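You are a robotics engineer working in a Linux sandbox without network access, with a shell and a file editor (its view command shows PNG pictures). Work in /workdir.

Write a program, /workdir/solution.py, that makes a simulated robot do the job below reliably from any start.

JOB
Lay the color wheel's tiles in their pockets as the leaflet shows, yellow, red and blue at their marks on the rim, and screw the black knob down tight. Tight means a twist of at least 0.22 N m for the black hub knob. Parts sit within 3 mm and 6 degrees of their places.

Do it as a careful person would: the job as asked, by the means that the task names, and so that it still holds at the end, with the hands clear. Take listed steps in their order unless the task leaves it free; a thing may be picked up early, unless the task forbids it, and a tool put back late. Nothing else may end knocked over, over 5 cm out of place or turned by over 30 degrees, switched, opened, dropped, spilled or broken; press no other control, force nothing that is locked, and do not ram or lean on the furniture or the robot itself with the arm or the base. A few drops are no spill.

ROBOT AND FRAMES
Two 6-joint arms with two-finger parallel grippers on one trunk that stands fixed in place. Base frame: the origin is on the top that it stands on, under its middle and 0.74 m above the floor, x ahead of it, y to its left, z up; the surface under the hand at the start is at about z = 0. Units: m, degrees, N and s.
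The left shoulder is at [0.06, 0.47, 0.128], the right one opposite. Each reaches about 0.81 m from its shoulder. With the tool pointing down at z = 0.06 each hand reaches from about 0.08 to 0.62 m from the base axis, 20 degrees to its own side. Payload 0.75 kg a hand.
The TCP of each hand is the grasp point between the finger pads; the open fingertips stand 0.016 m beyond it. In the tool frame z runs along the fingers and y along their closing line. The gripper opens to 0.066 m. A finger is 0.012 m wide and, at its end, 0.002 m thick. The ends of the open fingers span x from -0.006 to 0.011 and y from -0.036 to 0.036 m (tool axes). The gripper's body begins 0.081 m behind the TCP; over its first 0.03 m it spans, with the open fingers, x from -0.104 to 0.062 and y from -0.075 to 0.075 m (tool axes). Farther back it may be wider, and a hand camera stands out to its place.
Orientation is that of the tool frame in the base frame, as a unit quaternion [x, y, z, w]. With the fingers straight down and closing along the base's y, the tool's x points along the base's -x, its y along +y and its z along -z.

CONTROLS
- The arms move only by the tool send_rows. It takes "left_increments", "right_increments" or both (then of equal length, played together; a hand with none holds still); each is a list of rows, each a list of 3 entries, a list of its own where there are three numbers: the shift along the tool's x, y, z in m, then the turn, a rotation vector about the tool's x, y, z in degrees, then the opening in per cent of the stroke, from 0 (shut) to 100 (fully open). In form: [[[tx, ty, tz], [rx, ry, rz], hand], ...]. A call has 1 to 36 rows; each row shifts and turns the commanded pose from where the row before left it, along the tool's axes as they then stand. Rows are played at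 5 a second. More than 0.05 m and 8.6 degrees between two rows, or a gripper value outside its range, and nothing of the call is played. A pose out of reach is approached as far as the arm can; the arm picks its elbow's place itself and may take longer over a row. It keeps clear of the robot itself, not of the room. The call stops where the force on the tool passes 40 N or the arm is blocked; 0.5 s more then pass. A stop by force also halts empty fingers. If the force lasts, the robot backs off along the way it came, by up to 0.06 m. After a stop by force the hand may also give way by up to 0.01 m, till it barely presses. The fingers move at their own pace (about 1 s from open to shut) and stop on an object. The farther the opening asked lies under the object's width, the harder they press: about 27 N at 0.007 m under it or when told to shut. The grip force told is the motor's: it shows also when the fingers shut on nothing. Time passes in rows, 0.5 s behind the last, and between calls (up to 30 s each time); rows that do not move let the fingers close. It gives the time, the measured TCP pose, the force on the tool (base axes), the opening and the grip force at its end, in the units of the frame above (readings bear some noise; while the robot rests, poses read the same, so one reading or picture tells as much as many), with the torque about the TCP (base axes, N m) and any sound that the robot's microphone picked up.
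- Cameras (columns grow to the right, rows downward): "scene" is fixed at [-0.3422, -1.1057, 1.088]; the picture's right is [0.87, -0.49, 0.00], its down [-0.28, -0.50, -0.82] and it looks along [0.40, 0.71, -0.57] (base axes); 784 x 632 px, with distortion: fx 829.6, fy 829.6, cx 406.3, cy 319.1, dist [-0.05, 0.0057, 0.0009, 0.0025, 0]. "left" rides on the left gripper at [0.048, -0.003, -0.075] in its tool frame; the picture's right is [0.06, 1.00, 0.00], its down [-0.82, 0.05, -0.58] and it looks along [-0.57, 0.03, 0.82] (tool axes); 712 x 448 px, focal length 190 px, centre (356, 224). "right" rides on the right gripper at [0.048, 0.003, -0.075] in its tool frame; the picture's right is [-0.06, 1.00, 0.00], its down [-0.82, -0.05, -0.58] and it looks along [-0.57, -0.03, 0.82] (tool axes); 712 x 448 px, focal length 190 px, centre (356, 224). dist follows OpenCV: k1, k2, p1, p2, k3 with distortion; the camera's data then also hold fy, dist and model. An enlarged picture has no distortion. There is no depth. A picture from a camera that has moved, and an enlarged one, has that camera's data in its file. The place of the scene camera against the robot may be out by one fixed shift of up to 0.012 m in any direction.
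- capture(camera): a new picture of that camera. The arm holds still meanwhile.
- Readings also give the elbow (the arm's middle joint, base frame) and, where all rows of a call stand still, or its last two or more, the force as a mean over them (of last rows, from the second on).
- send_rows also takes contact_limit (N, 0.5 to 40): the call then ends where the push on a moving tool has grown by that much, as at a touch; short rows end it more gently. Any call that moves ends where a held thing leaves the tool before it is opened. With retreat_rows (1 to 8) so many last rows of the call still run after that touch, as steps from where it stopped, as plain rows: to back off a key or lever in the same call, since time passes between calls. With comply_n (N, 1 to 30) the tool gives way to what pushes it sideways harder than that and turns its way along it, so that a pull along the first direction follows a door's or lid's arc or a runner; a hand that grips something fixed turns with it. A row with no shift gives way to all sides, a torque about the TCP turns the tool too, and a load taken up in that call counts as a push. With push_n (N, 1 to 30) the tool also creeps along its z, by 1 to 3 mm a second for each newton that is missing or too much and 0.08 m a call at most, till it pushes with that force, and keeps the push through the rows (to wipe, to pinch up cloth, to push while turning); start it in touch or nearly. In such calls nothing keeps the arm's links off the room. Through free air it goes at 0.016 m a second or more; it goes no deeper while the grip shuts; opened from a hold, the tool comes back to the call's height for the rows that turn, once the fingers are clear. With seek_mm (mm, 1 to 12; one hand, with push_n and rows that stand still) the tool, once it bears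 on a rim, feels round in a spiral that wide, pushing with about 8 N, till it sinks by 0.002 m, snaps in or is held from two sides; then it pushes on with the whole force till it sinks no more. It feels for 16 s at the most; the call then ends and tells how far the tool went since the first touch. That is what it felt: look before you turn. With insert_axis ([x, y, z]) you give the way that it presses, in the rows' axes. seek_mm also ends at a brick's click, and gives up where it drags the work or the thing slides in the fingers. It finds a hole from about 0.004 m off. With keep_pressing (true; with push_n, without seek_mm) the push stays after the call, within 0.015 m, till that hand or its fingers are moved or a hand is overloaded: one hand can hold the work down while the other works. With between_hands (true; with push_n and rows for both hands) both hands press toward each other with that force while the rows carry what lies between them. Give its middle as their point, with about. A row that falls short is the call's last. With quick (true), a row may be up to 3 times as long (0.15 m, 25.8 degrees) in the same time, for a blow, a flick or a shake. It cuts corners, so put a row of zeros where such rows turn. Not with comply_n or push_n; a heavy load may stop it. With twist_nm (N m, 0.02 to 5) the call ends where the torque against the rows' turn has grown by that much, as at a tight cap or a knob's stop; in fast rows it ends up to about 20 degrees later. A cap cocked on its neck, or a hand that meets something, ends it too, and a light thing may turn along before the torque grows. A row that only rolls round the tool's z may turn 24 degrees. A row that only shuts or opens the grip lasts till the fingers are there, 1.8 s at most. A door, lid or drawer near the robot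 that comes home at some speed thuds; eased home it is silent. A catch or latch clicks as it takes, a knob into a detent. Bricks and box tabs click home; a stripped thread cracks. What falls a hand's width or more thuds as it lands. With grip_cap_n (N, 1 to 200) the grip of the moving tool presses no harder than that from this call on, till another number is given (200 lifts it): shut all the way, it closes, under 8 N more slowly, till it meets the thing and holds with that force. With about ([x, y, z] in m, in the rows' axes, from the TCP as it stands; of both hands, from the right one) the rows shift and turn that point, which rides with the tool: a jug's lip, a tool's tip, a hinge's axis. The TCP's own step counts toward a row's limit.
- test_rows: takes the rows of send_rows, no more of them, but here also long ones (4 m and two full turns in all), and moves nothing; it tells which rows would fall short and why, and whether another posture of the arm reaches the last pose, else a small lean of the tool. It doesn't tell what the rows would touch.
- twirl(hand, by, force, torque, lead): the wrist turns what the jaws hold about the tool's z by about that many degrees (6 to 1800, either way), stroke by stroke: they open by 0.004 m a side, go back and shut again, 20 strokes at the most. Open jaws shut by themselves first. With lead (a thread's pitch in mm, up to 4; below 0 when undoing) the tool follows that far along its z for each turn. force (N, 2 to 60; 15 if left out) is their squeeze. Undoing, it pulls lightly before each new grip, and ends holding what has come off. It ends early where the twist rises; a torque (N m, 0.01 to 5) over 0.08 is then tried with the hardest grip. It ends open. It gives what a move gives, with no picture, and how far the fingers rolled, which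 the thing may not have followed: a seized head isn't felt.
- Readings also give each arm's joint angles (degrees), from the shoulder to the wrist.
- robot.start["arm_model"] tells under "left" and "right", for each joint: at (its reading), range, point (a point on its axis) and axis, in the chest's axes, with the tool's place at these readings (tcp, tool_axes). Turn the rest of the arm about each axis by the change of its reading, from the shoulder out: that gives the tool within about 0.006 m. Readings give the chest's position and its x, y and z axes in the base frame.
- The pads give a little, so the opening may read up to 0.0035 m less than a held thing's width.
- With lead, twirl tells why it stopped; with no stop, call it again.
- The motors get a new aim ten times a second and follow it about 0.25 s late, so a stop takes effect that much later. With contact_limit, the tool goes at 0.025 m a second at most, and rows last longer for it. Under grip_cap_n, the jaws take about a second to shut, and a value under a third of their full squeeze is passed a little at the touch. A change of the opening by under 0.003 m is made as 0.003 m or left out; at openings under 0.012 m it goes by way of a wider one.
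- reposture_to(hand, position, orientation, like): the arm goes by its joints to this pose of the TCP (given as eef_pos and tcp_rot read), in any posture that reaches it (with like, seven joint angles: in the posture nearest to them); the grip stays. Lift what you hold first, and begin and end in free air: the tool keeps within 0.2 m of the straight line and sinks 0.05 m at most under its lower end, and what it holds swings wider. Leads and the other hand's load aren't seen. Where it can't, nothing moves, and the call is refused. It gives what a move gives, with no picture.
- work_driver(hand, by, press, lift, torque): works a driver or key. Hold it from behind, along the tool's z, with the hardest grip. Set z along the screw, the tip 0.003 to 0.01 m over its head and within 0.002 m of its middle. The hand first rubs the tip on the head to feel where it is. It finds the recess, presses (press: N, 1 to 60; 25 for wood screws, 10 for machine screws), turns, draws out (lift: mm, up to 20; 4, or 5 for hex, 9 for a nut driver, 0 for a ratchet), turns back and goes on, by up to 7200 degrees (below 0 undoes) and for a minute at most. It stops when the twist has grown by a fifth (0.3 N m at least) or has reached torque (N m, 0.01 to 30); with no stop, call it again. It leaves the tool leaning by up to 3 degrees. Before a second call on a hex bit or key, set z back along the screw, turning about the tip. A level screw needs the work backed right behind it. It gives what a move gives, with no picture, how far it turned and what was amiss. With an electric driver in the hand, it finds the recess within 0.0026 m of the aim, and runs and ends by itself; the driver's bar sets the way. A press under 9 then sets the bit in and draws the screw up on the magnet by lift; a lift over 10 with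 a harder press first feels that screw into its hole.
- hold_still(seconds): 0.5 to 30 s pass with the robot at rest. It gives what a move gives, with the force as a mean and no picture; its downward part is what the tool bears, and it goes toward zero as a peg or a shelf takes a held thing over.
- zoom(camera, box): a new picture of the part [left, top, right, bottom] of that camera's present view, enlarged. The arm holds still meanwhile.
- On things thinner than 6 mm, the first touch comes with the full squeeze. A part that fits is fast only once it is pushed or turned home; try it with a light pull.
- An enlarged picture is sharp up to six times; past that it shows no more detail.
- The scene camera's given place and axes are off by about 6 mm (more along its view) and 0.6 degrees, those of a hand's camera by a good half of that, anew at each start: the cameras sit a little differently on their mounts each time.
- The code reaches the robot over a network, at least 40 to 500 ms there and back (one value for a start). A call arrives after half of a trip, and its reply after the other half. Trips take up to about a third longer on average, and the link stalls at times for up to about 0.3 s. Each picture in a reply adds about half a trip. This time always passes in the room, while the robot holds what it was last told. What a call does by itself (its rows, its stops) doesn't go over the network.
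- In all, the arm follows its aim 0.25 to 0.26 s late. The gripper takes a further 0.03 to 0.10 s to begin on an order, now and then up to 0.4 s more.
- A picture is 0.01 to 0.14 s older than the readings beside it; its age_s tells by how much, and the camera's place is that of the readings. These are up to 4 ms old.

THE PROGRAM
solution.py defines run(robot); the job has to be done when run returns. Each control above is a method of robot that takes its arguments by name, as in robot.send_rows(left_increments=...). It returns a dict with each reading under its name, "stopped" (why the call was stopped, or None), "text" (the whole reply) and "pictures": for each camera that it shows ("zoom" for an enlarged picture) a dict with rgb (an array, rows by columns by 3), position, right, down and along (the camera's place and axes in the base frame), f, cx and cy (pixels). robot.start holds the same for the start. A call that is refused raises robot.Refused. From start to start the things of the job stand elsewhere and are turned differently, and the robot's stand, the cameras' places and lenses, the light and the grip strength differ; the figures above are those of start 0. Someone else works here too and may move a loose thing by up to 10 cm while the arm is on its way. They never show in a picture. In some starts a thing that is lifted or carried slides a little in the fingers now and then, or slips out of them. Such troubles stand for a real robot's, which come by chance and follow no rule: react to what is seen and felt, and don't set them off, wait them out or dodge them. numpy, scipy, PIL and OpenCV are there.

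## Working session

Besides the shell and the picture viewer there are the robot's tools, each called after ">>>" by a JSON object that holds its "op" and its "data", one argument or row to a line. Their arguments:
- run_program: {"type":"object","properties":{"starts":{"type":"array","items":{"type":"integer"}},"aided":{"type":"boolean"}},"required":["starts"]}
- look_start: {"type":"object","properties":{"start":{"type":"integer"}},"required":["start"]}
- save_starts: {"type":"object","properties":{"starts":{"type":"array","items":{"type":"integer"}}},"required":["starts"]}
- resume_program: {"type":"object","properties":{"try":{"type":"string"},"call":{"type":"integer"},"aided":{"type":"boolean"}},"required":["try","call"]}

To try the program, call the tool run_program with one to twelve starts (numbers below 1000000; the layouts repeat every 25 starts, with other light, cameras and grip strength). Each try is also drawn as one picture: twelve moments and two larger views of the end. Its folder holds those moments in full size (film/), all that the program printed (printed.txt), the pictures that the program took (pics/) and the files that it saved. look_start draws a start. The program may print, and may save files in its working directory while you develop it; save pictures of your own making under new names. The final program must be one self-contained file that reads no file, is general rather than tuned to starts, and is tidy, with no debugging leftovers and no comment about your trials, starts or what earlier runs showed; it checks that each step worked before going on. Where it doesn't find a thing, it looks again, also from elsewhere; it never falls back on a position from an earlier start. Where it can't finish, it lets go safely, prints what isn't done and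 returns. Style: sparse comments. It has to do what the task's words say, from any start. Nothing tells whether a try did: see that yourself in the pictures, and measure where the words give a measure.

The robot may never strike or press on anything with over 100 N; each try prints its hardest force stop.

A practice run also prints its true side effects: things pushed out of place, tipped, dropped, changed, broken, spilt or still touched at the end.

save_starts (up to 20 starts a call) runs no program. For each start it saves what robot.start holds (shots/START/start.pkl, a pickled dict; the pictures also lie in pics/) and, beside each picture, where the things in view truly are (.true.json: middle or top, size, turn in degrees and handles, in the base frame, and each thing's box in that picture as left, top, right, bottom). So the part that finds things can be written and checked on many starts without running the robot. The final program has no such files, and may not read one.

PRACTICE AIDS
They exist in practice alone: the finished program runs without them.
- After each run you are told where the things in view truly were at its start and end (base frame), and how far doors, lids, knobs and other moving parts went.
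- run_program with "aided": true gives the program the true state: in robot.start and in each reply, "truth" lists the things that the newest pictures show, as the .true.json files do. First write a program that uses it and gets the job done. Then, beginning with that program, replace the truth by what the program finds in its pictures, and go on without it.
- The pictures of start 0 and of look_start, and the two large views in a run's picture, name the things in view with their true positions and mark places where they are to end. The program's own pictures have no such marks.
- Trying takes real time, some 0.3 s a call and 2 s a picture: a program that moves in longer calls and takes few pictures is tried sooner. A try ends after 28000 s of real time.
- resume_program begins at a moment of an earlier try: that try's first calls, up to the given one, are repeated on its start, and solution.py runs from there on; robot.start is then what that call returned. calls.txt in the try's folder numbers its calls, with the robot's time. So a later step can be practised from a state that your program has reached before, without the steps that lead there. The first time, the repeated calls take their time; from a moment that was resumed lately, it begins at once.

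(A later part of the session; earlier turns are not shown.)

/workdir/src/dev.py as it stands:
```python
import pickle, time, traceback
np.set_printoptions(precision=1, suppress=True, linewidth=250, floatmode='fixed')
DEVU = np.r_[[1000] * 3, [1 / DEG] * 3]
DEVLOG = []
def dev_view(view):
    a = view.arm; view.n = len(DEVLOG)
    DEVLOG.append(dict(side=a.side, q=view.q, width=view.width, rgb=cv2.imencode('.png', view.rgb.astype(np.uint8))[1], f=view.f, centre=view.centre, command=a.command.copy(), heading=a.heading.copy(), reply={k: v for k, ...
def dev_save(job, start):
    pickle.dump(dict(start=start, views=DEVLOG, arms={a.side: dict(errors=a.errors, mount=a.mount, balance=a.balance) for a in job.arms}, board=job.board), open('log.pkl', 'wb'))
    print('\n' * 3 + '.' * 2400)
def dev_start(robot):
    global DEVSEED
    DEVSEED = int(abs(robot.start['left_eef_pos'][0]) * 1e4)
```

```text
.....................................................................................................................................................................................................................................................................................................................................................................................................................................................................................................................................................................................................................................................................................................................................................................................................................................................................................................................................................................................................................................................................................................................................................................................................................................................................................................................................................................................................................................................................................................................................................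...........................................................................................................................................................................................................................................................................................................................................................................................................................................................................................................................................................................................................................................................................................................................................................................................................................................................................................................................................

start 207: the program ran to its end; ended at 1231 s after 633 calls; force stops 0; side effects: none; picture: runs/023_start207/film.png
truly, at the start (base frame, m): round wheel board middle [0.38, 0.145, 0.023], turned -90.0 degrees; light yellow tile middle [0.185, 0.399, 0.012], turned -72.0 degrees; light orange tile middle [0.262, -0.059, 0.012], turned -113.0 degrees; light red tile middle [0.206, -0.212, 0.012], turned 2.0 degrees; light purple tile middle [0.257, 0.369, 0.012], turned -89.0 degrees; light blue tile middle [0.263, -0.136, 0.012], turned -62.0 degrees; light green tile middle [0.27, 0.483, 0.012], turned 178.0 degrees; bright yellow tile middle [0.45, 0.348, 0.012], turned -77.0 degrees; bright orange tile middle [0.523, -0.128, 0.012], turned -57.0 degrees; bright red tile middle [0.363, 0.352, 0.012], turned -98.0 degrees; bright purple tile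 middle [0.329, -0.074, 0.012], turned -89.0 degrees; bright blue tile middle [0.517, 0.363, 0.012], turned -88.0 degrees; bright green tile middle [0.441, -0.052, 0.012], turned -101.0 degrees; dark yellow tile middle [0.422, -0.18, 0.012], turned -90.0 degrees; dark orange tile middle [0.349, 0.488, 0.012], turned -90.0 degrees; dark red tile middle [0.547, 0.483, 0.012], turned -177.0 degrees
truly, at the end (base frame, m): round wheel board middle [0.379, 0.146, 0.023], turned -90.0 degrees; light yellow tile middle [0.411, 0.145, 0.032], turned -90.0 degrees; light orange tile middle [0.395, 0.118, 0.032], turned -150.0 degrees; light red tile middle [0.363, 0.118, 0.032], turned 150.0 degrees; light purple tile middle [0.347, 0.145, 0.032], turned 90.0 degrees; light blue tile middle [0.362, 0.173, 0.032], turned 30.0 degrees; light green tile middle [0.396, 0.174, 0.032], turned -29.0 degrees; bright yellow tile middle [0.445, 0.146, 0.032], turned -90.0 degrees; bright orange tile middle [0.412, 0.089, 0.032], turned -150.0 degrees; bright red tile middle [0.347, 0.088, 0.032], turned 150.0 degrees; bright purple tile middle [0.313, 0.146, 0.032], turned 90.0 degrees; bright blue tile middle [0.346, 0.203, 0.032], turned 30.0 degrees; bright green tile middle [0.412, 0.203, 0.032], turned -30.0 degrees; dark yellow tile middle [0.477, 0.146, 0.032], turned -90.0 degrees; dark orange tile middle [0.429, 0.061, 0.032], turned -150.0 degrees; dark red tile middle [0.33, 0.06, 0.032], turned 150.0 degrees
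0.0269
 tighten 0.50 -49.6 -47.8 0.0269
 knob 237 0.89 55 [ 0.3  0.1 27.4 -0.4  0.8  0.0]
Done.



.............................................................................................................................................................................................................................................................................................................................................................................................................................................................................................................................................................................................................................................................................................................................................................................................................................................................................................................................................................................................................................................................................................................................................................................................................................................................................................................................................................................................................................................................................................................................................................................................................................................................................................................................................................................................................................................................................................................................................................................................................................................................................................................................................................................................................................................................................................................................................................................................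...................................................................................................

start 208: the program ran to its end; ended at 1039 s after 540 calls; force stops 0; side effects: none; picture: runs/023_start208/film.png
truly, at the start (base frame, m): round wheel board middle [0.362, 0.137, 0.023], turned -89.0 degrees; light yellow tile middle [0.25, 0.524, 0.012], turned -127.0 degrees; light orange tile middle [0.139, -0.058, 0.012], turned 31.0 degrees; light red tile middle [0.152, -0.159, 0.012], turned -124.0 degrees; light purple tile middle [0.272, 0.355, 0.012], turned -2.0 degrees; light blue tile middle [0.27, -0.144, 0.012], turned 175.0 degrees; light green tile middle [0.13, 0.272, 0.012], turned -163.0 degrees; bright yellow tile middle [0.408, 0.347, 0.012], turned -76.0 degrees; bright orange tile middle [0.496, -0.062, 0.012], turned -90.0 degrees; bright red tile middle [0.341, 0.354, 0.012], turned -95.0 degrees; bright purple tile middle [0.266, -0.058, 0.012], turned -86.0 degrees; bright blue tile middle [0.496, 0.352, 0.012], turned -90.0 degrees; bright green tile middle [0.364, -0.063, 0.012], turned -177.0 degrees; dark yellow tile middle [0.446, -0.192, 0.012], turned -82.0 degrees; dark orange tile middle [0.35, 0.482, 0.012], turned -84.0 degrees; dark red tile middle [0.584, 0.449, 0.012], turned -123.0 degrees
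truly, at the end (base frame, m): round wheel board middle [0.353, 0.146, 0.023], turned -94.0 degrees; light yellow tile middle [0.385, 0.144, 0.032], turned -94.0 degrees; light orange tile middle [0.367, 0.117, 0.032], turned -154.0 degrees; light red tile middle [0.335, 0.12, 0.032], turned 146.0 degrees; light purple tile middle [0.321, 0.149, 0.032], turned 86.0 degrees; light blue tile middle [0.339, 0.176, 0.032], turned 26.0 degrees; light green tile middle [0.371, 0.172, 0.032], turned -34.0 degrees; bright yellow tile middle [0.419, 0.142, 0.032], turned -94.0 degrees; bright orange tile middle [0.381, 0.087, 0.032], turned -154.0 degrees; bright red tile middle [0.316, 0.092, 0.032], turned 146.0 degrees; bright purple tile middle [0.287, 0.152, 0.032], turned 85.0 degrees; bright blue tile middle [0.324, 0.206, 0.032], turned 26.0 degrees; bright green tile middle [0.39, 0.201, 0.032], turned -35.0 degrees; dark yellow tile middle [0.451, 0.139, 0.032], turned -94.0 degrees; dark orange tile middle [0.395, 0.058, 0.032], turned -154.0 degrees; dark red tile middle [0.298, 0.065, 0.032], turned 146.0 degrees
0.0281
 tighten 0.47 -70.5 -69.0 0.0281
 knob 198 0.83 54 [-0.1 -0.2 29.4 -0.9  0.1  0.0]
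Done.



.......................................................................................................................................................................................................................................................................................................................................................................................................................................................................................................................................................................................................................................................................................................................................................................................................................................................................................................................................................................................................................................................................................................................................................................................................................................................................................................................................................................................................................................................................................................................................................................................................................................................................................................................................................................................................................................................................................................................................................................................................................................................................................................................................................................................................................................................................................................................................................................................................................................................................................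.........

start 209: the program ran to its end; ended at 1054 s after 537 calls; force stops 0; side effects: none; picture: runs/023_start209/film.png
truly, at the start (base frame, m): round wheel board middle [0.37, 0.255, 0.023], turned -89.0 degrees; light yellow tile middle [0.163, 0.604, 0.012], turned 135.0 degrees; light orange tile middle [0.248, 0.05, 0.012], turned 44.0 degrees; light red tile middle [0.131, -0.109, 0.012], turned 139.0 degrees; light purple tile middle [0.119, 0.319, 0.012], turned -153.0 degrees; light blue tile middle [0.181, -0.036, 0.012], turned -109.0 degrees; light green tile middle [0.244, 0.439, 0.012], turned 92.0 degrees; bright yellow tile middle [0.436, 0.461, 0.012], turned -91.0 degrees; bright orange tile middle [0.504, 0.049, 0.012], turned -82.0 degrees; bright red tile middle [0.345, 0.444, 0.012], turned 158.0 degrees; bright purple tile middle [0.342, 0.038, 0.012], turned -90.0 degrees; bright blue tile middle [0.51, 0.452, 0.012], turned -87.0 degrees; bright green tile middle [0.423, 0.044, 0.012], turned -4.0 degrees; dark yellow tile middle [0.426, -0.071, 0.012], turned 104.0 degrees; dark orange tile middle [0.319, 0.584, 0.012], turned -86.0 degrees; dark red tile middle [0.644, 0.531, 0.012], turned -143.0 degrees
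truly, at the end (base frame, m): round wheel board middle [0.365, 0.258, 0.023], turned -90.0 degrees; light yellow tile middle [0.397, 0.257, 0.032], turned -89.0 degrees; light orange tile middle [0.381, 0.23, 0.032], turned -150.0 degrees; light red tile middle [0.349, 0.23, 0.032], turned 150.0 degrees; light purple tile middle [0.333, 0.258, 0.032], turned 90.0 degrees; light blue tile middle [0.349, 0.286, 0.032], turned 30.0 degrees; light green tile middle [0.381, 0.286, 0.032], turned -30.0 degrees; bright yellow tile middle [0.431, 0.258, 0.032], turned -90.0 degrees; bright orange tile middle [0.397, 0.201, 0.032], turned -150.0 degrees; bright red tile middle [0.332, 0.201, 0.032], turned 149.0 degrees; bright purple tile middle [0.299, 0.259, 0.032], turned 89.0 degrees; bright blue tile middle [0.333, 0.316, 0.032], turned 29.0 degrees; bright green tile middle [0.398, 0.315, 0.032], turned -30.0 degrees; dark yellow tile middle [0.463, 0.258, 0.032], turned -90.0 degrees; dark orange tile middle [0.413, 0.173, 0.032], turned -150.0 degrees; dark red tile middle [0.315, 0.172, 0.032], turned 150.0 degrees
0.0283
 tighten 0.50 -68.6 -66.4 0.0283
 knob 203 0.80 56 [-0.1 -0.0 28.6 -0.6  0.2 -0.0]
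Done.



.......................................................................................................................................................................................................................................................................................................................................................................................................................................................................................................................................................................................................................................................................................................................................................................................................................................................................................................................................................................................................................................................................................................................................................................................................................................................................................................................................................................................................................................................................................................................................................................................................................................................................................................................................................................................................................................................................................................................................................................................................................................................................................................................................................................................................................................................................................................................................................................................................................................................................................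.........

start 210: the program ran to its end; ended at 1186 s after 661 calls; force stops 0; side effects: none; picture: runs/023_start210/film.png
truly, at the start (base frame, m): round wheel board middle [0.38, 0.145, 0.023], turned -90.0 degrees; light yellow tile middle [0.342, 0.524, 0.012], turned -15.0 degrees; light orange tile middle [0.199, 0.008, 0.012], turned 3.0 degrees; light red tile middle [0.128, -0.091, 0.012], turned -176.0 degrees; light purple tile middle [0.19, 0.344, 0.012], turned 180.0 degrees; light blue tile middle [0.201, -0.148, 0.012], turned -85.0 degrees; light green tile middle [0.195, 0.461, 0.012], turned -45.0 degrees; bright yellow tile middle [0.431, 0.347, 0.012], turned -106.0 degrees; bright orange tile middle [0.492, -0.053, 0.012], turned -88.0 degrees; bright red tile middle [0.329, 0.378, 0.012], turned 19.0 degrees; bright purple tile middle [0.323, -0.051, 0.012], turned -101.0 degrees; bright blue tile middle [0.501, 0.347, 0.012], turned -98.0 degrees; bright green tile middle [0.393, -0.052, 0.012], turned -99.0 degrees; dark yellow tile middle [0.422, -0.18, 0.012], turned -90.0 degrees; dark orange tile middle [0.318, 0.463, 0.012], turned 0.0 degrees; dark red tile middle [0.492, 0.482, 0.012], turned -86.0 degrees
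truly, at the end (base frame, m): round wheel board middle [0.378, 0.147, 0.023], turned -91.0 degrees; light yellow tile middle [0.41, 0.146, 0.032], turned -90.0 degrees; light orange tile middle [0.394, 0.119, 0.032], turned -151.0 degrees; light red tile middle [0.362, 0.119, 0.032], turned 150.0 degrees; light purple tile middle [0.346, 0.146, 0.032], turned 89.0 degrees; light blue tile middle [0.362, 0.175, 0.032], turned 30.0 degrees; light green tile middle [0.394, 0.174, 0.032], turned -31.0 degrees; bright yellow tile middle [0.444, 0.147, 0.032], turned -91.0 degrees; bright orange tile middle [0.41, 0.089, 0.032], turned -151.0 degrees; bright red tile middle [0.345, 0.09, 0.032], turned 150.0 degrees; bright purple tile middle [0.312, 0.147, 0.032], turned 90.0 degrees; bright blue tile middle [0.345, 0.204, 0.032], turned 30.0 degrees; bright green tile middle [0.411, 0.204, 0.032], turned -30.0 degrees; dark yellow tile middle [0.476, 0.146, 0.032], turned -91.0 degrees; dark orange tile middle [0.426, 0.061, 0.032], turned -151.0 degrees; dark red tile middle [0.328, 0.062, 0.032], turned 150.0 degrees
5 0.027
 tighten 0.53 -68.3 -66.0 0.027
 knob 253 0.83 52 [ 0.3  0.0 28.1 -0.6  0.6  0.0]
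Done.



.......................................................................................................................................................................................................................................................................................................................................................................................................................................................................................................................................................................................................................................................................................................................................................................................................................................................................................................................................................................................................................................................................................................................................................................................................................................................................................................................................................................................................................................................................................................................................................................................................................................................................................................................................................................................................................................................................................................................................................................................................................................................................................................................................................................................................................................................................................................................................................................................................................................................................................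.........

start 211: the program ran to its end; ended at 981 s after 585 calls; force stops 0; side effects: none; picture: runs/023_start211/film.png
truly, at the start (base frame, m): round wheel board middle [0.373, 0.145, 0.023], turned -90.0 degrees; light yellow tile middle [0.214, 0.446, 0.012], turned -10.0 degrees; light orange tile middle [0.106, 0.078, 0.012], turned -48.0 degrees; light red tile middle [0.084, -0.211, 0.012], turned 42.0 degrees; light purple tile middle [0.122, 0.326, 0.012], turned 163.0 degrees; light blue tile middle [0.205, -0.146, 0.012], turned -168.0 degrees; light green tile middle [0.239, 0.337, 0.012], turned 100.0 degrees; bright yellow tile middle [0.435, 0.347, 0.012], turned -95.0 degrees; bright orange tile middle [0.496, -0.062, 0.012], turned -90.0 degrees; bright red tile middle [0.326, 0.342, 0.012], turned -94.0 degrees; bright purple tile middle [0.318, -0.07, 0.012], turned -158.0 degrees; bright blue tile middle [0.511, 0.355, 0.012], turned -89.0 degrees; bright green tile middle [0.405, -0.06, 0.012], turned -91.0 degrees; dark yellow tile middle [0.422, -0.18, 0.012], turned -90.0 degrees; dark orange tile middle [0.341, 0.479, 0.012], turned -73.0 degrees; dark red tile middle [0.582, 0.467, 0.012], turned -98.0 degrees
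truly, at the end (base frame, m): round wheel board middle [0.366, 0.15, 0.023], turned -94.0 degrees; light yellow tile middle [0.398, 0.148, 0.032], turned -94.0 degrees; light orange tile middle [0.38, 0.121, 0.032], turned -154.0 degrees; light red tile middle [0.348, 0.124, 0.032], turned 146.0 degrees; light purple tile middle [0.334, 0.153, 0.032], turned 86.0 degrees; light blue tile middle [0.353, 0.179, 0.032], turned 26.0 degrees; light green tile middle [0.385, 0.177, 0.032], turned -34.0 degrees; bright yellow tile middle [0.432, 0.147, 0.032], turned -94.0 degrees; bright orange tile middle [0.395, 0.092, 0.032], turned -154.0 degrees; bright red tile middle [0.33, 0.096, 0.032], turned 146.0 degrees; bright purple tile middle [0.301, 0.155, 0.032], turned 86.0 degrees; bright blue tile middle [0.337, 0.21, 0.032], turned 26.0 degrees; bright green tile middle [0.403, 0.206, 0.032], turned -34.0 degrees; dark yellow tile middle [0.464, 0.144, 0.032], turned -94.0 degrees; dark orange tile middle [0.411, 0.062, 0.032], turned -154.0 degrees; dark red tile middle [0.312, 0.068, 0.032], turned 146.0 degrees
0.0269
 tighten 0.47 -60.8 -58.8 0.0269
 knob 217 0.85 55 [ 0.1 -0.1 28.2 -0.1  0.6 -0.0]
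Done.



.......................................................................................................................................................................................................................................................................................................................................................................................................................................................................................................................................................................................................................................................................................................................................................................................................................................................................................................................................................................................................................................................................................................................................................................................................................................................................................................................................................................................................................................................................................................................................................................................................................................................................................................................................................................................................................................................................................................................................................................................................................................................................................................................................................................................................................................................................................................................................................................................................................................................................................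.........
```

```bash
cd /workdir; cp solution.py tmp/solution_023.py; python st.py 023_ | cut -c1-190; grep -h 'missing at' runs/023*/printed.txt | sort | uniq -c
```

```text
== 023_start200
== 023_start201
   169 tight route -10.1 [177, 25]
   173 tight route -4.5 [25, 176]
== 023_start202
   122 Trying again: the bright yellow tile is not where it was.
   328 Trying again: the light orange tile did not go down.
== 023_start203
   196 tight route -5.6 [197, 24]
   200 tight route -2.3 [25, 161]
== 023_start204
== 023_start205
   95 Trying again: the dark orange tile is not where it was.
== 023_start206
   242 Trying again: the light yellow tile did not go down.
== 023_start207
== 023_start208
== 023_start209
== 023_start210
   198 tight route -4.1 [33, 162]
   247 Trying again: the light yellow tile did not go down.
== 023_start211
S 216 looks 4.8 max 21; descents 1.21; first ok 0.88; pushes 1.50
seat 216 share [0.44 0.74 0.82 0.99] overhang [0.4 0.7 0.9 1.6]
inspect 233 share [0.   0.   0.95 1.  ] overhang [0.4 0.7 1.  1.3]
down overhang [0.5 0.9 1.5] h [-2.7  0.1  0.7  1.7  3.9] share [0.75 0.88 0.97]
     12 missing at first []
```

```bash
cd /workdir && sed -n '298,312p' runs/023_start202/printed.txt | cut -c1-175; echo ...; sed -n '210,226p' runs/023_start206/printed.txt | cut -c1-175; echo ...; sed -n '215,231p' runs/023_start210/printed.txt | cut -c1-175; ls runs/023_start200/film
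```

```text
 pick 239 0.93 55 [-0.7  1.1 -0.2  0.0  0.0  0.3] [-2.1 -0.7 -3.0  0.1 -0.5  0.4]
 pick 240 1.00 25 [-0.3  0.2  0.1  0.0  0.0 -0.1] [ 0.6 -0.4  2.9 -0.3  0.1  0.1]
 pick 241 1.00 25 [ 0.0 -0.1 -0.1  0.0  0.0  0.3] [-0.9  0.8  2.6 -0.2  0.1  0.1]
 pick 242 0.92 24 [-0.2  0.1  0.1  0.0  0.0  0.3] [-0.9  0.8  2.2 -0.2  0.1  0.1]
 width 0.0104 33.3 [ 0.4 -0.5 -0.5  0.1  0.0 -0.0]
 set S 0 0 243 0.85 27 [-0.4  0.1  1.1  0.1  0.6 -1.4] | 0.90 780 [ 0.6  0.2 -0.2 -0.0] | [-7.0  0.1  3.5 -0.9  4.6 -1.2] 7.1 h 42.1
 set S 0 0 244 1.00 27 [ 0.2  0.0  0.3 -0.0  0.1  0.7] | 0.81 654 [0.1 0.4 0.3 0.0] | [ 0.4  0.9  3.0 -0.0  0.1  0.5] 0.7 h 8.3
 set S 0 1 245 0.89 28 [-0.6 -0.0  0.2  0.2  1.0  0.8] | 0.81 639 [-0.2 -0.1  0.2  0.0] | [ 1.3  1.3  6.8  0.2 -0.2  0.7] 1.5 h 6.8
 set S 0 0 246 0.96 27 [ 0.3  0.1  0.2 -0.0  0.0  1.1] | 0.82 655 [ 0.2 -0.2  0.0 -0.0] | [-1.6  0.6  3.0  0.0 -0.2  0.8] 1.6 h 9.0
 set S 1 0 247 0.96 28 [-0.1 -0.2  0.4  0.0  0.2 -0.1] | 0.82 649 [-0.1  0.2 -0.1  0.0] | [-0.5 -1.6  3.0  0.1  0.0 -1.4] 2.1 h 8.3
 set S 2 0 248 1.00 27 [ 0.2  0.0  0.3 -0.0  0.1  0.6] | 0.81 656 [ 0.2 -0.2 -0.3 -0.0] | [ 0.1 -0.5  3.0 -0.0 -0.1  0.8] 0.5 h 8.5
 set S 2 1 249 0.89 27 [-0.5 -0.1  0.2  0.3  0.9  0.3] | 0.80 643 [-0.1 -0.2  0.1  0.0] | [0.8 0.1 6.8 0.1 0.0 0.8] 0.9 h 6.9
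  wide 0.82 0.96 [-1.3  0.0  2.3  0.2  3.0  0.9]
 set S 2 2 250 0.82 28 [-0.7  0.0  0.2  0.1  0.8  0.9] | 0.82 642 [0.1 0.2 0.3 0.0] | [ 1.1  0.2  6.9 -0.1  0.4  1.2] 1.2 h 7.0
 set S 2 3 251 0.86 28 [-0.7 -0.1  0.1  0.2  0.7  0.6] | 0.81 646 [-0.4 -0.2  0.3  0.0] | [ 2.4  0.6  6.8  0.0 -0.1  1.0] 2.4 h 6.9
...
 set S 0 0 162 1.00 25 [ 0.2  0.1  0.5  0.0  0.3 -0.1] | 0.78 490 [-0.1  0.1  0.7 -0.0] | [ 0.0 -0.1  3.0  0.3  0.1  0.4] 0.2 h 8.2
  wide 0.85 1.00 [-1.1 -0.1  2.8  0.3  3.4 -0.0]
 set S 0 1 163 0.85 26 [-0.5 -0.0  0.3  0.3  1.4 -0.1] | 0.77 466 [-0.1 -0.1  0.6 -0.0] | [-1.1 -0.4  1.8  0.3  0.5  0.6] 1.3 h 1.9
 seat light red tile 164 0.96 54 [-0.3 -0.3  0.3  0.0 -0.0  0.3] 0.5
light yellow tile left 0.0 turn 0 tilt 0 [252.6 518.9   0.0] None t 632.2
 pick 165 1.00 55 [-1.2  0.3  0.8  0.0 -0.0 -0.4] [-2.1 -0.4 -0.1 -0.0  0.1 -0.5]
 pick 166 1.00 26 [-0.3 -0.1  0.2  0.0  0.0  0.4] [-1.7 -0.1  0.2 -0.1  0.2  0.0]
 width 0.0104 33.3 [ 1.3 -0.2  0.9  0.3 -0.2  0.4]
 set S 0 0 167 0.93 28 [-0.9 -0.1  1.6  0.1  0.8  0.3] | 0.93 651 [-0.2  0.0  0.4  0.0] | [-4.9  3.6  3.5  2.9  4.0  0.1] 5.7 h 40.5
 set S 0 0 168 1.00 28 [-0.2 -0.1  0.5  0.0  0.3 -0.4] | 0.82 525 [-0.1 -0.3  0.1 -0.1] | [ 0.1  0.1  3.0  0.0  0.4 -0.3] 0.2 h 10.3
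 set S 0 1 169 0.86 29 [-0.7  0.0  0.3  0.2  0.9 -1.0] | 0.81 509 [-0.0  0.2  0.4 -0.0] | [ 0.7 -0.9  7.0 -0.2  0.3 -0.7] 0.8 h 7.1
 set S 0 2 170 1.00 28 [-0.1 -0.0  0.3  0.1  1.6 -0.7] | 0.81 510 [-0.3  0.1 -0.1 -0.0] | [ 0.1 -0.9  6.0  0.0  0.9 -0.6] 0.9 h 6.1
 set S 0 3 171 1.00 28 [ 0.3 -0.0  0.1  0.1  0.3 -0.7] | 0.79 503 [ 0.3 -0.1  0.1  0.0] | [ 0.1 -1.1  5.3  0.0  0.3 -0.6] 1.1 h 5.6
 set S 0 0 172 1.00 27 [ 0.9  0.1 -0.4 -0.0 -0.1 -0.6] | 0.83 515 [-0.0  0.1  0.3  0.0] | [ 0.6 -0.2  3.0 -0.1 -0.5 -0.3] 0.6 h 8.1
 set S 0 1 173 1.00 28 [ 0.3  0.0  0.1 -0.0  0.5 -0.8] | 0.83 503 [ 0.1 -0.1  0.3 -0.0] | [ 0.2 -0.3  4.8 -0.3 -0.5 -0.4] 0.2 h 4.6
 set S 0 2 174 1.00 28 [ 0.3  0.0  0.1  0.0  0.5 -0.8] | 0.84 500 [-0.1 -0.1  0.3  0.0] | [ 0.2 -0.3  4.8 -0.2 -0.3 -0.4] 0.3 h 4.6
 set S 0 3 175 1.00 28 [ 0.3  0.0  0.1 -0.0  0.6 -0.8] | 0.82 503 [ 0.1  0.0  0.2 -0.0] | [ 0.3 -0.5  4.8 -0.2 -0.3 -0.3] 0.4 h 4.6
...
 set S 0 0 172 1.00 26 [-0.1  0.3  0.5  0.0  0.2  1.2] | 0.78 491 [0.1 0.2 0.7 0.0] | [-0.6 -0.5  3.0 -0.1  0.2 -0.1] 0.8 h 9.8
 set S 0 1 173 0.85 27 [-0.8  0.2  0.3 -0.1  0.8  1.9] | 0.78 457 [ 0.1 -0.0  0.6 -0.0] | [-1.1 -0.1  2.4 -0.1  0.5  0.1] 1.2 h 2.5
 seat light red tile 174 0.94 51 [-0.1  0.2  0.2  0.0 -0.0 -0.2] 0.3
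light yellow tile left 0.0 turn 0 tilt 0 [332.0 521.6   0.0] None t 744.3
 pick 175 0.98 55 [-0.2 -1.6  1.3  0.0 -0.0 -0.7] [-0.1  1.9  0.7  0.0  0.2 -0.7]
 pick 176 1.00 26 [-0.0 -0.0 -0.0 -0.0  0.0  0.2] [-0.7  1.9  0.4  0.1  0.0  0.2]
 width 0.0105 26.9 [ 0.2  0.4  1.2 -0.4 -0.0  0.2]
 set S 0 0 177 0.93 28 [-0.3 -0.1  1.6  0.2  0.8  0.5] | 0.96 616 [ 0.1 -0.5  0.2 -0.0] | [-8.1  3.1  3.4  3.1  4.1  0.8] 8.5 h 38.2
 set S 0 0 178 1.00 27 [0.1 0.1 0.4 0.0 0.2 0.3] | 0.91 507 [0.1 0.2 0.3 0.0] | [-0.3 -1.5  3.0 -0.2  0.2  0.4] 1.6 h 9.4
 set S 1 0 179 1.00 27 [-0.1  0.1  0.5  0.0  0.3  0.3] | 0.90 506 [ 0.2 -0.2  0.5 -0.0] | [-0.0 -0.3  3.0  0.1  0.1 -0.1] 0.3 h 9.7
 set S 1 1 180 1.00 27 [-0.1 -0.1  0.2  0.4  0.9  0.8] | 0.90 486 [-0.1  0.0  0.3  0.0] | [-0.4 -0.8  5.2  0.1  0.2  0.1] 0.9 h 5.4
 set S 1 2 181 0.96 27 [-0.0 -0.1  0.2  0.2  0.9  1.1] | 0.89 490 [-0.2 -0.0  0.1  0.0] | [-0.4 -1.2  4.9 -0.1  0.3  0.2] 1.3 h 5.1
 set S 0 0 182 0.88 26 [0.7 0.0 0.4 0.0 0.3 1.3] | 0.91 507 [ 0.2 -0.0  0.4 -0.0] | [ 0.8  0.4  3.0  0.0 -0.1  0.8] 0.9 h 9.9
 set S 0 1 183 1.00 27 [ 0.2  0.1 -0.0 -0.1  0.3  1.5] | 0.89 489 [-0.2  0.1  0.0  0.0] | [ 1.1  0.0  5.4 -0.3 -0.3  1.0] 1.3 h 5.7
 set S 0 0 184 0.85 27 [ 0.7  0.1  0.1 -0.0  0.1  1.6] | 0.90 510 [ 0.0 -0.2  0.4 -0.0] | [ 1.2  0.1  3.0 -0.2 -0.3  0.1] 1.2 h 9.4
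 set S 1 0 185 0.93 27 [0.7 0.2 0.4 0.0 0.3 1.5] | 0.90 505 [0.2 0.0 0.6 0.0] | [ 0.5  2.0  3.0  0.4  0.1 -0.2] 1.5 h 8.7
 set S 2 0 186 0.93 27 [ 0.7  0.1 -0.0 -0.1  0.1  1.7] | 0.90 510 [-0.0  0.0  0.6 -0.0] | [-0.4 -0.5  3.0 -0.2  0.0  0.5] 0.7 h 8.4
00_0s.png
01_50s.png
02_80s.png
03_126s.png
04_185s.png
05_235s.png
06_333s.png
07_411s.png
08_572s.png
09_786s.png
10_877s.png
11_1010s.png
```

```bash
cd /workdir && ls src && wc -l src/* && cat build.sh && cat src/p1.py src/p2.py
```

```text
dev.py
p1.py
p2.py
p3.py
p4.py
x0.py
x1.py
x2.py
x3.py
x4.py
x5.py
   13 src/dev.py
  149 src/p1.py
  206 src/p2.py
  553 src/p3.py
  702 src/p4.py
    1 src/x0.py
   24 src/x1.py
   13 src/x2.py
   62 src/x3.py
   42 src/x4.py
   21 src/x5.py
 1786 total
#!/bin/bash
cd /workdir; cat src/p1.py src/p2.py src/p3.py src/p4.py src/dev.py src/$1.py > solution.py; python -c "import solution"
"""Lays the colour wheel's tiles in their pockets and screws the hub knob tight.

The hand cameras do all the measuring. Each arm is first calibrated on the board; a part is
then steered to its place by fitting it and the board in the same picture.
"""
from contextlib import suppress
from dataclasses import dataclass
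from functools import cached_property, lru_cache

import cv2
import numpy as np
from scipy.optimize import least_squares
from scipy.spatial.transform import Rotation

DEG = np.pi / 180
MM = 0.001

# The board's frame has x toward the yellow mark; a tile's frame lies under its peg, x outward.
BOARD_RADIUS, RIM_RADIUS, HUB_RADIUS = 0.137, 0.1218, 0.015
FLOOR, RIB_TOP, RIM_TOP, STUD_TOP = 0.020, 0.0248, 0.026, 0.046
RIB_RADII = (0.052, 0.086)
RINGS = {"dark": (0.088, 0.120, 0.104), "bright": (0.054, 0.084, 0.069),
         "light": (0.016, 0.050, 0.036)}  # inner, outer and peg radius
SECTORS = {"blue": 120, "red": -120, "yellow": 0, "green": 60, "purple": 180, "orange": -60}
MARKS = ("yellow", "red", "blue")
TILE_TOP, TILE_GAP, PEG_TOP, PEG_RADIUS = 0.008, 0.002, 0.023, 0.006
FLANGE_RADIUS, FLANGE_TOP, HEAD_RADIUS, HEAD_BOTTOM, KNOB_TOP = 0.021, 0.003, 0.0148, 0.021, 0.0345
THREAD_TOP, KNOB_HOME = 0.0373, 0.0285  # the knob's underside when set on, and when screwed down
STROKE = 150 * DEG  # the wrist rolls from -STROKE to STROKE
FINAL_TWIST = 0.47  # as read, which includes up to 0.16 N m of the wrist's friction
# Each colour's range of hue, and its least chroma in plain light and in glare.
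HUES = {"red": (-35, 9, 0.28, 0.2), "orange": (9, 36, 0.37, 0.24), "yellow": (44, 80, 0.38, 0.33),
        "green": (100, 178, 0.22, 0.18), "blue": (-160, -115, 0.28, 0.22),
        "purple": (-115, -65, 0.22, 0.18)}
WOOD_HUE = 40

# Outline of one finger as its camera sees it, in tool axes, y counted from the pad.
FINGER_EDGES = MM * np.array([[[19.76, 27.34, -41.26], [10.23, 6.82, 5.86]],
                              [[11.61, 0.0, 16.0], [1.2, 0.0, 16.0]],
                              [[-1.4, 0.0, 16.0], [-24.08, 6.29, -46.48]]])
KNUCKLE = MM * np.array([[26.1, 80.0, -47.0], [26.5, 15.0, -45.0]])
# Half of the hand's outline (x, y) at several z, in tool axes.
HAND_SECTIONS = {
    0.0: [(0.012, 0.02), (-0.012, 0.02)],
    -0.05: [(0.03, 0.06), (-0.03, 0.06)],
    -0.081: [(0.062, 0.025), (0.04, 0.075), (-0.04, 0.075), (-0.104, 0.025)],
    -0.13: [(0.062, 0.025), (0.04, 0.075), (-0.04, 0.075), (-0.108, 0.025)],
    -0.22: [(0.04, 0.04), (-0.04, 0.04)]}
FINGERTIPS = np.array([(x, y, 0.016) for x in (-0.006, 0.011) for y in (-0.036, 0.036)])
# Tilts of a grasp and their costs; those above zero bring the hand's bulky side down.
TILTS = {0: 0.0, 12: 1.2, -12: 1.2, 24: 2.4, -24: 2.4, -32: 4.5, -40: 7.0}
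TRUNK_RADIUS, FOOT_RADIUS = 0.04, 0.083
LEAFLET_HEIGHT, WALL = 0.29, 0.19  # the wall stands this far behind the leaflet's foot
CARRY = 0.058  # a part's underside clears every peg and the stud at this height
CLEAR = 0.085  # this height clears the knob on its stud, and the paint pots
POTS = 0.25  # this far right of the board, the hand or its load may come over the pots
WIDE = 0.066


class Trouble(Exception):
    """A step could not be done."""


def rot_z(angle):
    c, s = np.cos(angle), np.sin(angle)
    return np.array([[c, -s, 0], [s, c, 0], [0, 0, 1.0]])


def rot_y(angle):
    c, s = np.cos(angle), np.sin(angle)
    return np.array([[c, 0, s], [0, 1.0, 0], [-s, 0, c]])


def rot(vector):
    return cv2.Rodrigues(np.array(vector, float))[0]


def rotvec(matrix):
    return Rotation.from_matrix(matrix).as_rotvec()


def frame(rotation=None, position=(0, 0, 0)):
    pose = np.eye(4)
    if rotation is not None:
        pose[:3, :3] = rotation
    pose[:3, 3] = position
    return pose


def flat(x, y, z=0.0, yaw=0.0):
    return frame(rot_z(yaw), (x, y, z))


def invert(pose):
    return frame(pose[:3, :3].T, -pose[:3, :3].T @ pose[:3, 3])


def nudge(vector):
    return frame(rot(vector[3:6]), vector[:3])


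def difference(a, b):
    """The shift and turn, in a's axes, that lead from a to b."""
    step = invert(a) @ b
    return np.r_[step[:3, 3], rotvec(step[:3, :3])]


def transform(pose, points):
    return np.asarray(points) @ pose[:3, :3].T + pose[:3, 3]


def raised(pose, by):
    return flat(0, 0, by) @ pose


def yaw_of(pose):
    return np.arctan2(pose[1, 0], pose[0, 0])


def tilt_of(pose):
    return np.arccos(min(1.0, abs(pose[2, 2])))


def levelled(pose, z=0.0):
    return flat(pose[0, 3], pose[1, 3], z, yaw_of(pose))


def wrap(angle):
    return (angle + np.pi) % (2 * np.pi) - np.pi


def directions(angles):
    return np.stack([np.cos(angles), np.sin(angles), np.zeros_like(angles)], -1)


def circles(radius, heights, count=12):
    ring = radius * directions(np.arange(count) * 2 * np.pi / count)
    return np.vstack([ring + [0, 0, z] for z in heights])


def spread(shift, height, tilt, yaw):
    """Uncertainty of a pose, from millimetres and degrees."""
    return np.array([shift * MM, shift * MM, height * MM, tilt * DEG, tilt * DEG, yaw * DEG])


UP = np.array([0, 0, 1.0])
DOWN = rot_y(np.pi)


class Arm:
    """One arm: its kinematics, its calibration, its moves and its camera."""

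    PLAY = DEG * np.array([0.25, 0.0, 0.45, 0.22, 0.18, 0.28])
    DEADBAND = DEG * np.array([0.07, 0.05, 0.08, 0.15, 0.12, 0.15])

    def __init__(self, robot, side):
        self.robot, self.side, self.reply = robot, side, robot.start
        model = robot.start["arm_model"][side]
        chest = np.array(robot.start["chest position"])
        used = [0, 1, 3, 4, 5, 6]
        points, axes = np.array(model["point"])[used] + chest, np.array(model["axis"])[used]
        tool = frame(np.array(model["tool_axes"]).T, np.array(model["tcp"]) + chest)
        self.shoulder = points[1]
        joints = [points[1], points[2], points[4], tool[:3, 3]]
        self.links = np.linalg.norm(np.diff(joints, axis=0), axis=1)
        self.q = self.inverse(tool)
        across = rot_z(self.q[0])[:, 1]
        own_axes = [UP, across, across, points[4] - points[2], across, tool[:3, 2]]
        signs = np.sign((axes * own_axes).sum(1))
        room = DEG * (np.array(model["range"])[used] - np.array(model["at"])[used, None])
        self.limits = np.sort(self.q[:, None] + signs[:, None] * room, axis=1)
        self.nominal_mount = invert(self.read_pose()) @ camera_frame(robot.start["pictures"][side])
        self.mount = self.nominal_mount
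        self.errors = np.zeros(15)  # joint offsets, shift of the base, offset of the tool
        self.balance = np.ones(3)
        self.opening = 100.0
        self.part, self.held = None, None  # what the hand holds, and its pose in the tool
        self.leaflet = None  # where this arm's camera has the leaflet
        self.command = self.q.copy()
        self.heading = np.zeros(6)
        self.bias, self.fresh = np.zeros(6), np.zeros(6, bool)

    def forward(self, q):
        upper = rot_z(q[0]) @ rot_y(q[1])
        fore = upper @ rot_y(q[2])
        tool = fore @ rot_z(q[3]) @ rot_y(q[4]) @ rot_z(q[5])
        return frame(tool, self.shoulder + self.links @ [upper[:, 2], fore[:, 2], tool[:, 2]])

    def inverse(self, pose):
        upper, fore, hand = self.links
        x, y, z = pose[:3, 3] - hand * pose[:3, 2] - self.shoulder
        cosine = (x * x + y * y + z * z - upper ** 2 - fore ** 2) / (2 * upper * fore)
        bend = np.arccos(np.clip(cosine, -1, 1))
        lift = (np.arctan2(np.hypot(x, y), z)
                - np.arctan2(fore * np.sin(bend), upper + fore * np.cos(bend)))
        waist = np.arctan2(y, x)
        m = (rot_z(waist) @ rot_y(lift + bend)).T @ pose[:3, :3]
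        return np.array([waist, lift, bend, np.arctan2(m[1, 2], m[0, 2]),
                         np.arccos(np.clip(m[2, 2], -1, 1)), np.arctan2(m[2, 1], -m[2, 0])])

    def pose(self, q=None, errors=None):
        """Where the tool truly is at these joint readings."""
        q = self.q if q is None else q
        errors = self.errors if errors is None else errors
        return frame(None, errors[6:9]) @ self.forward(q + errors[:6]) @ nudge(errors[9:])

    def joints(self, pose):
        """The joint readings at which the tool is truly at this pose."""
        errors = self.errors
        return self.inverse(frame(None, -errors[6:9]) @ pose @ nudge(-errors[9:])) - errors[:6]

    def slack(self, q):
        """The angle left to the nearest limit of a joint or of the reach."""
        stretch = min(q[2], q[2] + self.errors[2]) - 12 * DEG
        return min((q - self.limits[:, 0]).min(), (self.limits[:, 1] - q).min(), stretch / 2,
                   q[4] - 12 * DEG, 80 * DEG - abs(q[3]), 125 * DEG - abs(q[0]))

    @property
    def width(self):
        return self.reply[self.side + "_width"]

    @property
    def twist(self):
        """The torque against a clockwise turn of the tool, the wrist's friction included."""
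        return -self.read_pose()[:3, 2] @ self.reply[self.side + "_ft_torque"]

    def read_pose(self):
        return frame(Rotation.from_quat(self.reply[self.side + "_tcp_rot"]).as_matrix(),
                     self.reply[self.side + "_eef_pos"])

    def note(self, reply):
        self.reply = reply
        self.q = self.inverse(self.read_pose())

    def lag(self, q, heading):
        """How far the soft joints rest from their command after moving this way."""
        reach = self.links[0] * np.sin(q[1]) + self.links[1] * np.sin(q[1] + q[2])
        sag, play = np.zeros(6), self.PLAY.copy()
        sag[1] = DEG * np.interp(reach, [0.1, 0.22, 0.46, 0.56], [0.0, 0.4, 1.12, 1.27])
        play[1] = DEG * np.interp(reach, [0.22, 0.46, 0.56], [0.4, 0.72, 0.85])
        sag[2] = 0.45 * DEG
        return sag + self.bias - play * heading

    def anchor(self):
        """Makes the commanded pose known by naming it outright."""
        self.heading = np.zeros(6)
        self.command = self.q - self.lag(self.q, self.heading)
        aim = self.forward(self.command)
        with suppress(self.robot.Refused):
            self.note(self.robot.reposture_to(
                hand=self.side, position=aim[:3, 3].tolist(),
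                orientation=Rotation.from_matrix(aim[:3, :3]).as_quat().tolist(),
                like=list(self.reply[self.side + "_joint angles"])))

    def follow(self, path, width=None, rest=1, touching=False):
        """Goes through these joint readings, one a row."""
        if width is not None:
            self.opening = float(np.clip(100 * width / WIDE, 0, 100))
        rows, last = [], self.q
        for q in path:
            moving = np.abs(q - last) > self.DEADBAND
            self.heading = np.where(moving, np.sign(q - last), self.heading)
            aim = np.where(moving, q - self.lag(q, self.heading), self.command)
            last = np.where(moving, q, last)
            rows += self.rows_to(aim)
        self.fresh = (last != self.q) & (not touching)
        hitch = self.play(rows + [[[0, 0, 0], [0, 0, 0], self.opening]] * rest)
        if hitch:
            raise Trouble(f"the {self.side} arm did not get there ({hitch})")

    def rows_to(self, aim):
        aim = np.clip(aim, self.limits[:, 0] + DEG, self.limits[:, 1] - DEG)
        step = difference(self.forward(self.command), self.forward(aim))
        count = 1 + int(max(np.linalg.norm(step[:3]) / 0.048, np.linalg.norm(step[3:]) / (8.4 * DEG)))
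        turn = step[3:] / count
        self.command = aim
        return [[(rot(-i * turn) @ step[:3] / count).tolist(), (turn / DEG).tolist(), self.opening]
                for i in range(count)]

    def play(self, rows, **options):
        """Sends rows. Gives the reason if they did not run to their end."""
        for i in range(0, len(rows), 36):
            try:
                self.note(self.robot.send_rows(**{self.side + "_increments": rows[i:i + 36]}, **options))
            except self.robot.Refused as refusal:
                raise Trouble(f"a move was refused ({refusal})") from refusal
            for key in self.reply:  #D
                if key not in self.robot.start and not any(w in key for w in ('mean force', 'joints allow', 'stops so far')): print('!!', self.reply['time_s'], key, self.reply[key], self.reply[self.side + '_force'], self.width)  #D
            stopped = self.reply["stopped"]
            if stopped or "out of reach" in self.reply["text"]:
                self.heading, self.fresh = np.zeros(6), np.zeros(6, bool)
                self.command = self.q.copy() if stopped else self.q - self.lag(self.q, self.heading)
                return stopped or "out of reach"
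        return None

    def blend(self, first, last, share, position):
        """Joint readings with the tool at position and the wrist this share of the way round."""
        wrist = first + share * (last - first)
        return np.r_[self.joints(frame(self.pose(wrist)[:3, :3], position))[:5], wrist[5]]

    def line(self, first, last, step=0.03):
        """Joint readings along a straight way of the tool, with the wrist turning evenly."""
        a, b = self.pose(first)[:3, 3], self.pose(last)[:3, 3]
        turn = np.abs(last - first)
        count = 1 + int(max(np.linalg.norm(b - a) / step,
                            (abs(last[0] - first[0] - last[5] + first[5]) + turn[3:5].max() / 2) / (8 * DEG)))
        return [self.blend(first, last, s, a + s * (b - a)) for s in np.arange(1, count) / count] + [last]

    def lifted(self, q, floor):
        """These joint readings, or higher ones if the fingers or their load would be under floor."""
        pose = self.pose(q)
        lowest = FINGERTIPS if self.part is None else transform(self.held, self.part.outline)
        lack = floor - transform(pose, lowest)[:, 2].min()
        return q if lack <= 0 else np.r_[self.joints(raised(pose, lack))[:5], q[5]]

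    def swung(self, q, rise):
        """These joint readings with the TCP raised by the shoulder alone."""
        reach = np.linalg.norm((self.pose(q)[:3, 3] - self.shoulder)[:2])
        return q - [0, rise / reach, 0, 0, 0, 0]

    def go(self, goal, width=None, step=0.008, touching=False):
        self.follow(self.line(self.q, goal, step), width, touching=touching)

    def grip(self, width):
        self.follow([], width, rest=2)

    def relax(self, goal):
        """Commands the goal with no allowance for friction, so that the joints do not creep off it."""
        self.heading = np.zeros(6)
        q = np.r_[self.joints(goal)[:5], self.q[5]]
        self.play(self.rows_to(q - self.lag(q, self.heading)))

    def roll(self, angle, step, **options):
        """Turns the wrist alone, by at most step a row. Gives the reason if it was stopped."""
        count = 1 + int(abs(angle) / step)
        self.command = self.command + [0, 0, 0, 0, 0, angle]
        rows = [[[0, 0, 0], [0, 0, angle / count / DEG], self.opening]] * count
        return self.play(rows + [[[0, 0, 0], [0, 0, 0], self.opening]], **options)

    def look(self):
        view = View(self, self.robot.capture(camera=self.side)["pictures"][self.side])
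        self.q = view.q
        surprise = self.q - self.command - self.lag(self.q, self.heading)
        self.bias += 0.3 * self.fresh * np.clip(surprise, -0.6 * DEG, 0.6 * DEG)
        self.bias = np.clip(self.bias, -0.7 * DEG, 0.7 * DEG)
        self.fresh[:] = False
        dev_view(view)  #D
        return view


def camera_frame(picture):
    axes = np.array([picture["right"], picture["down"], picture["along"]]).T
    return frame(Rotation.from_matrix(axes).as_matrix(), picture["position"])
```

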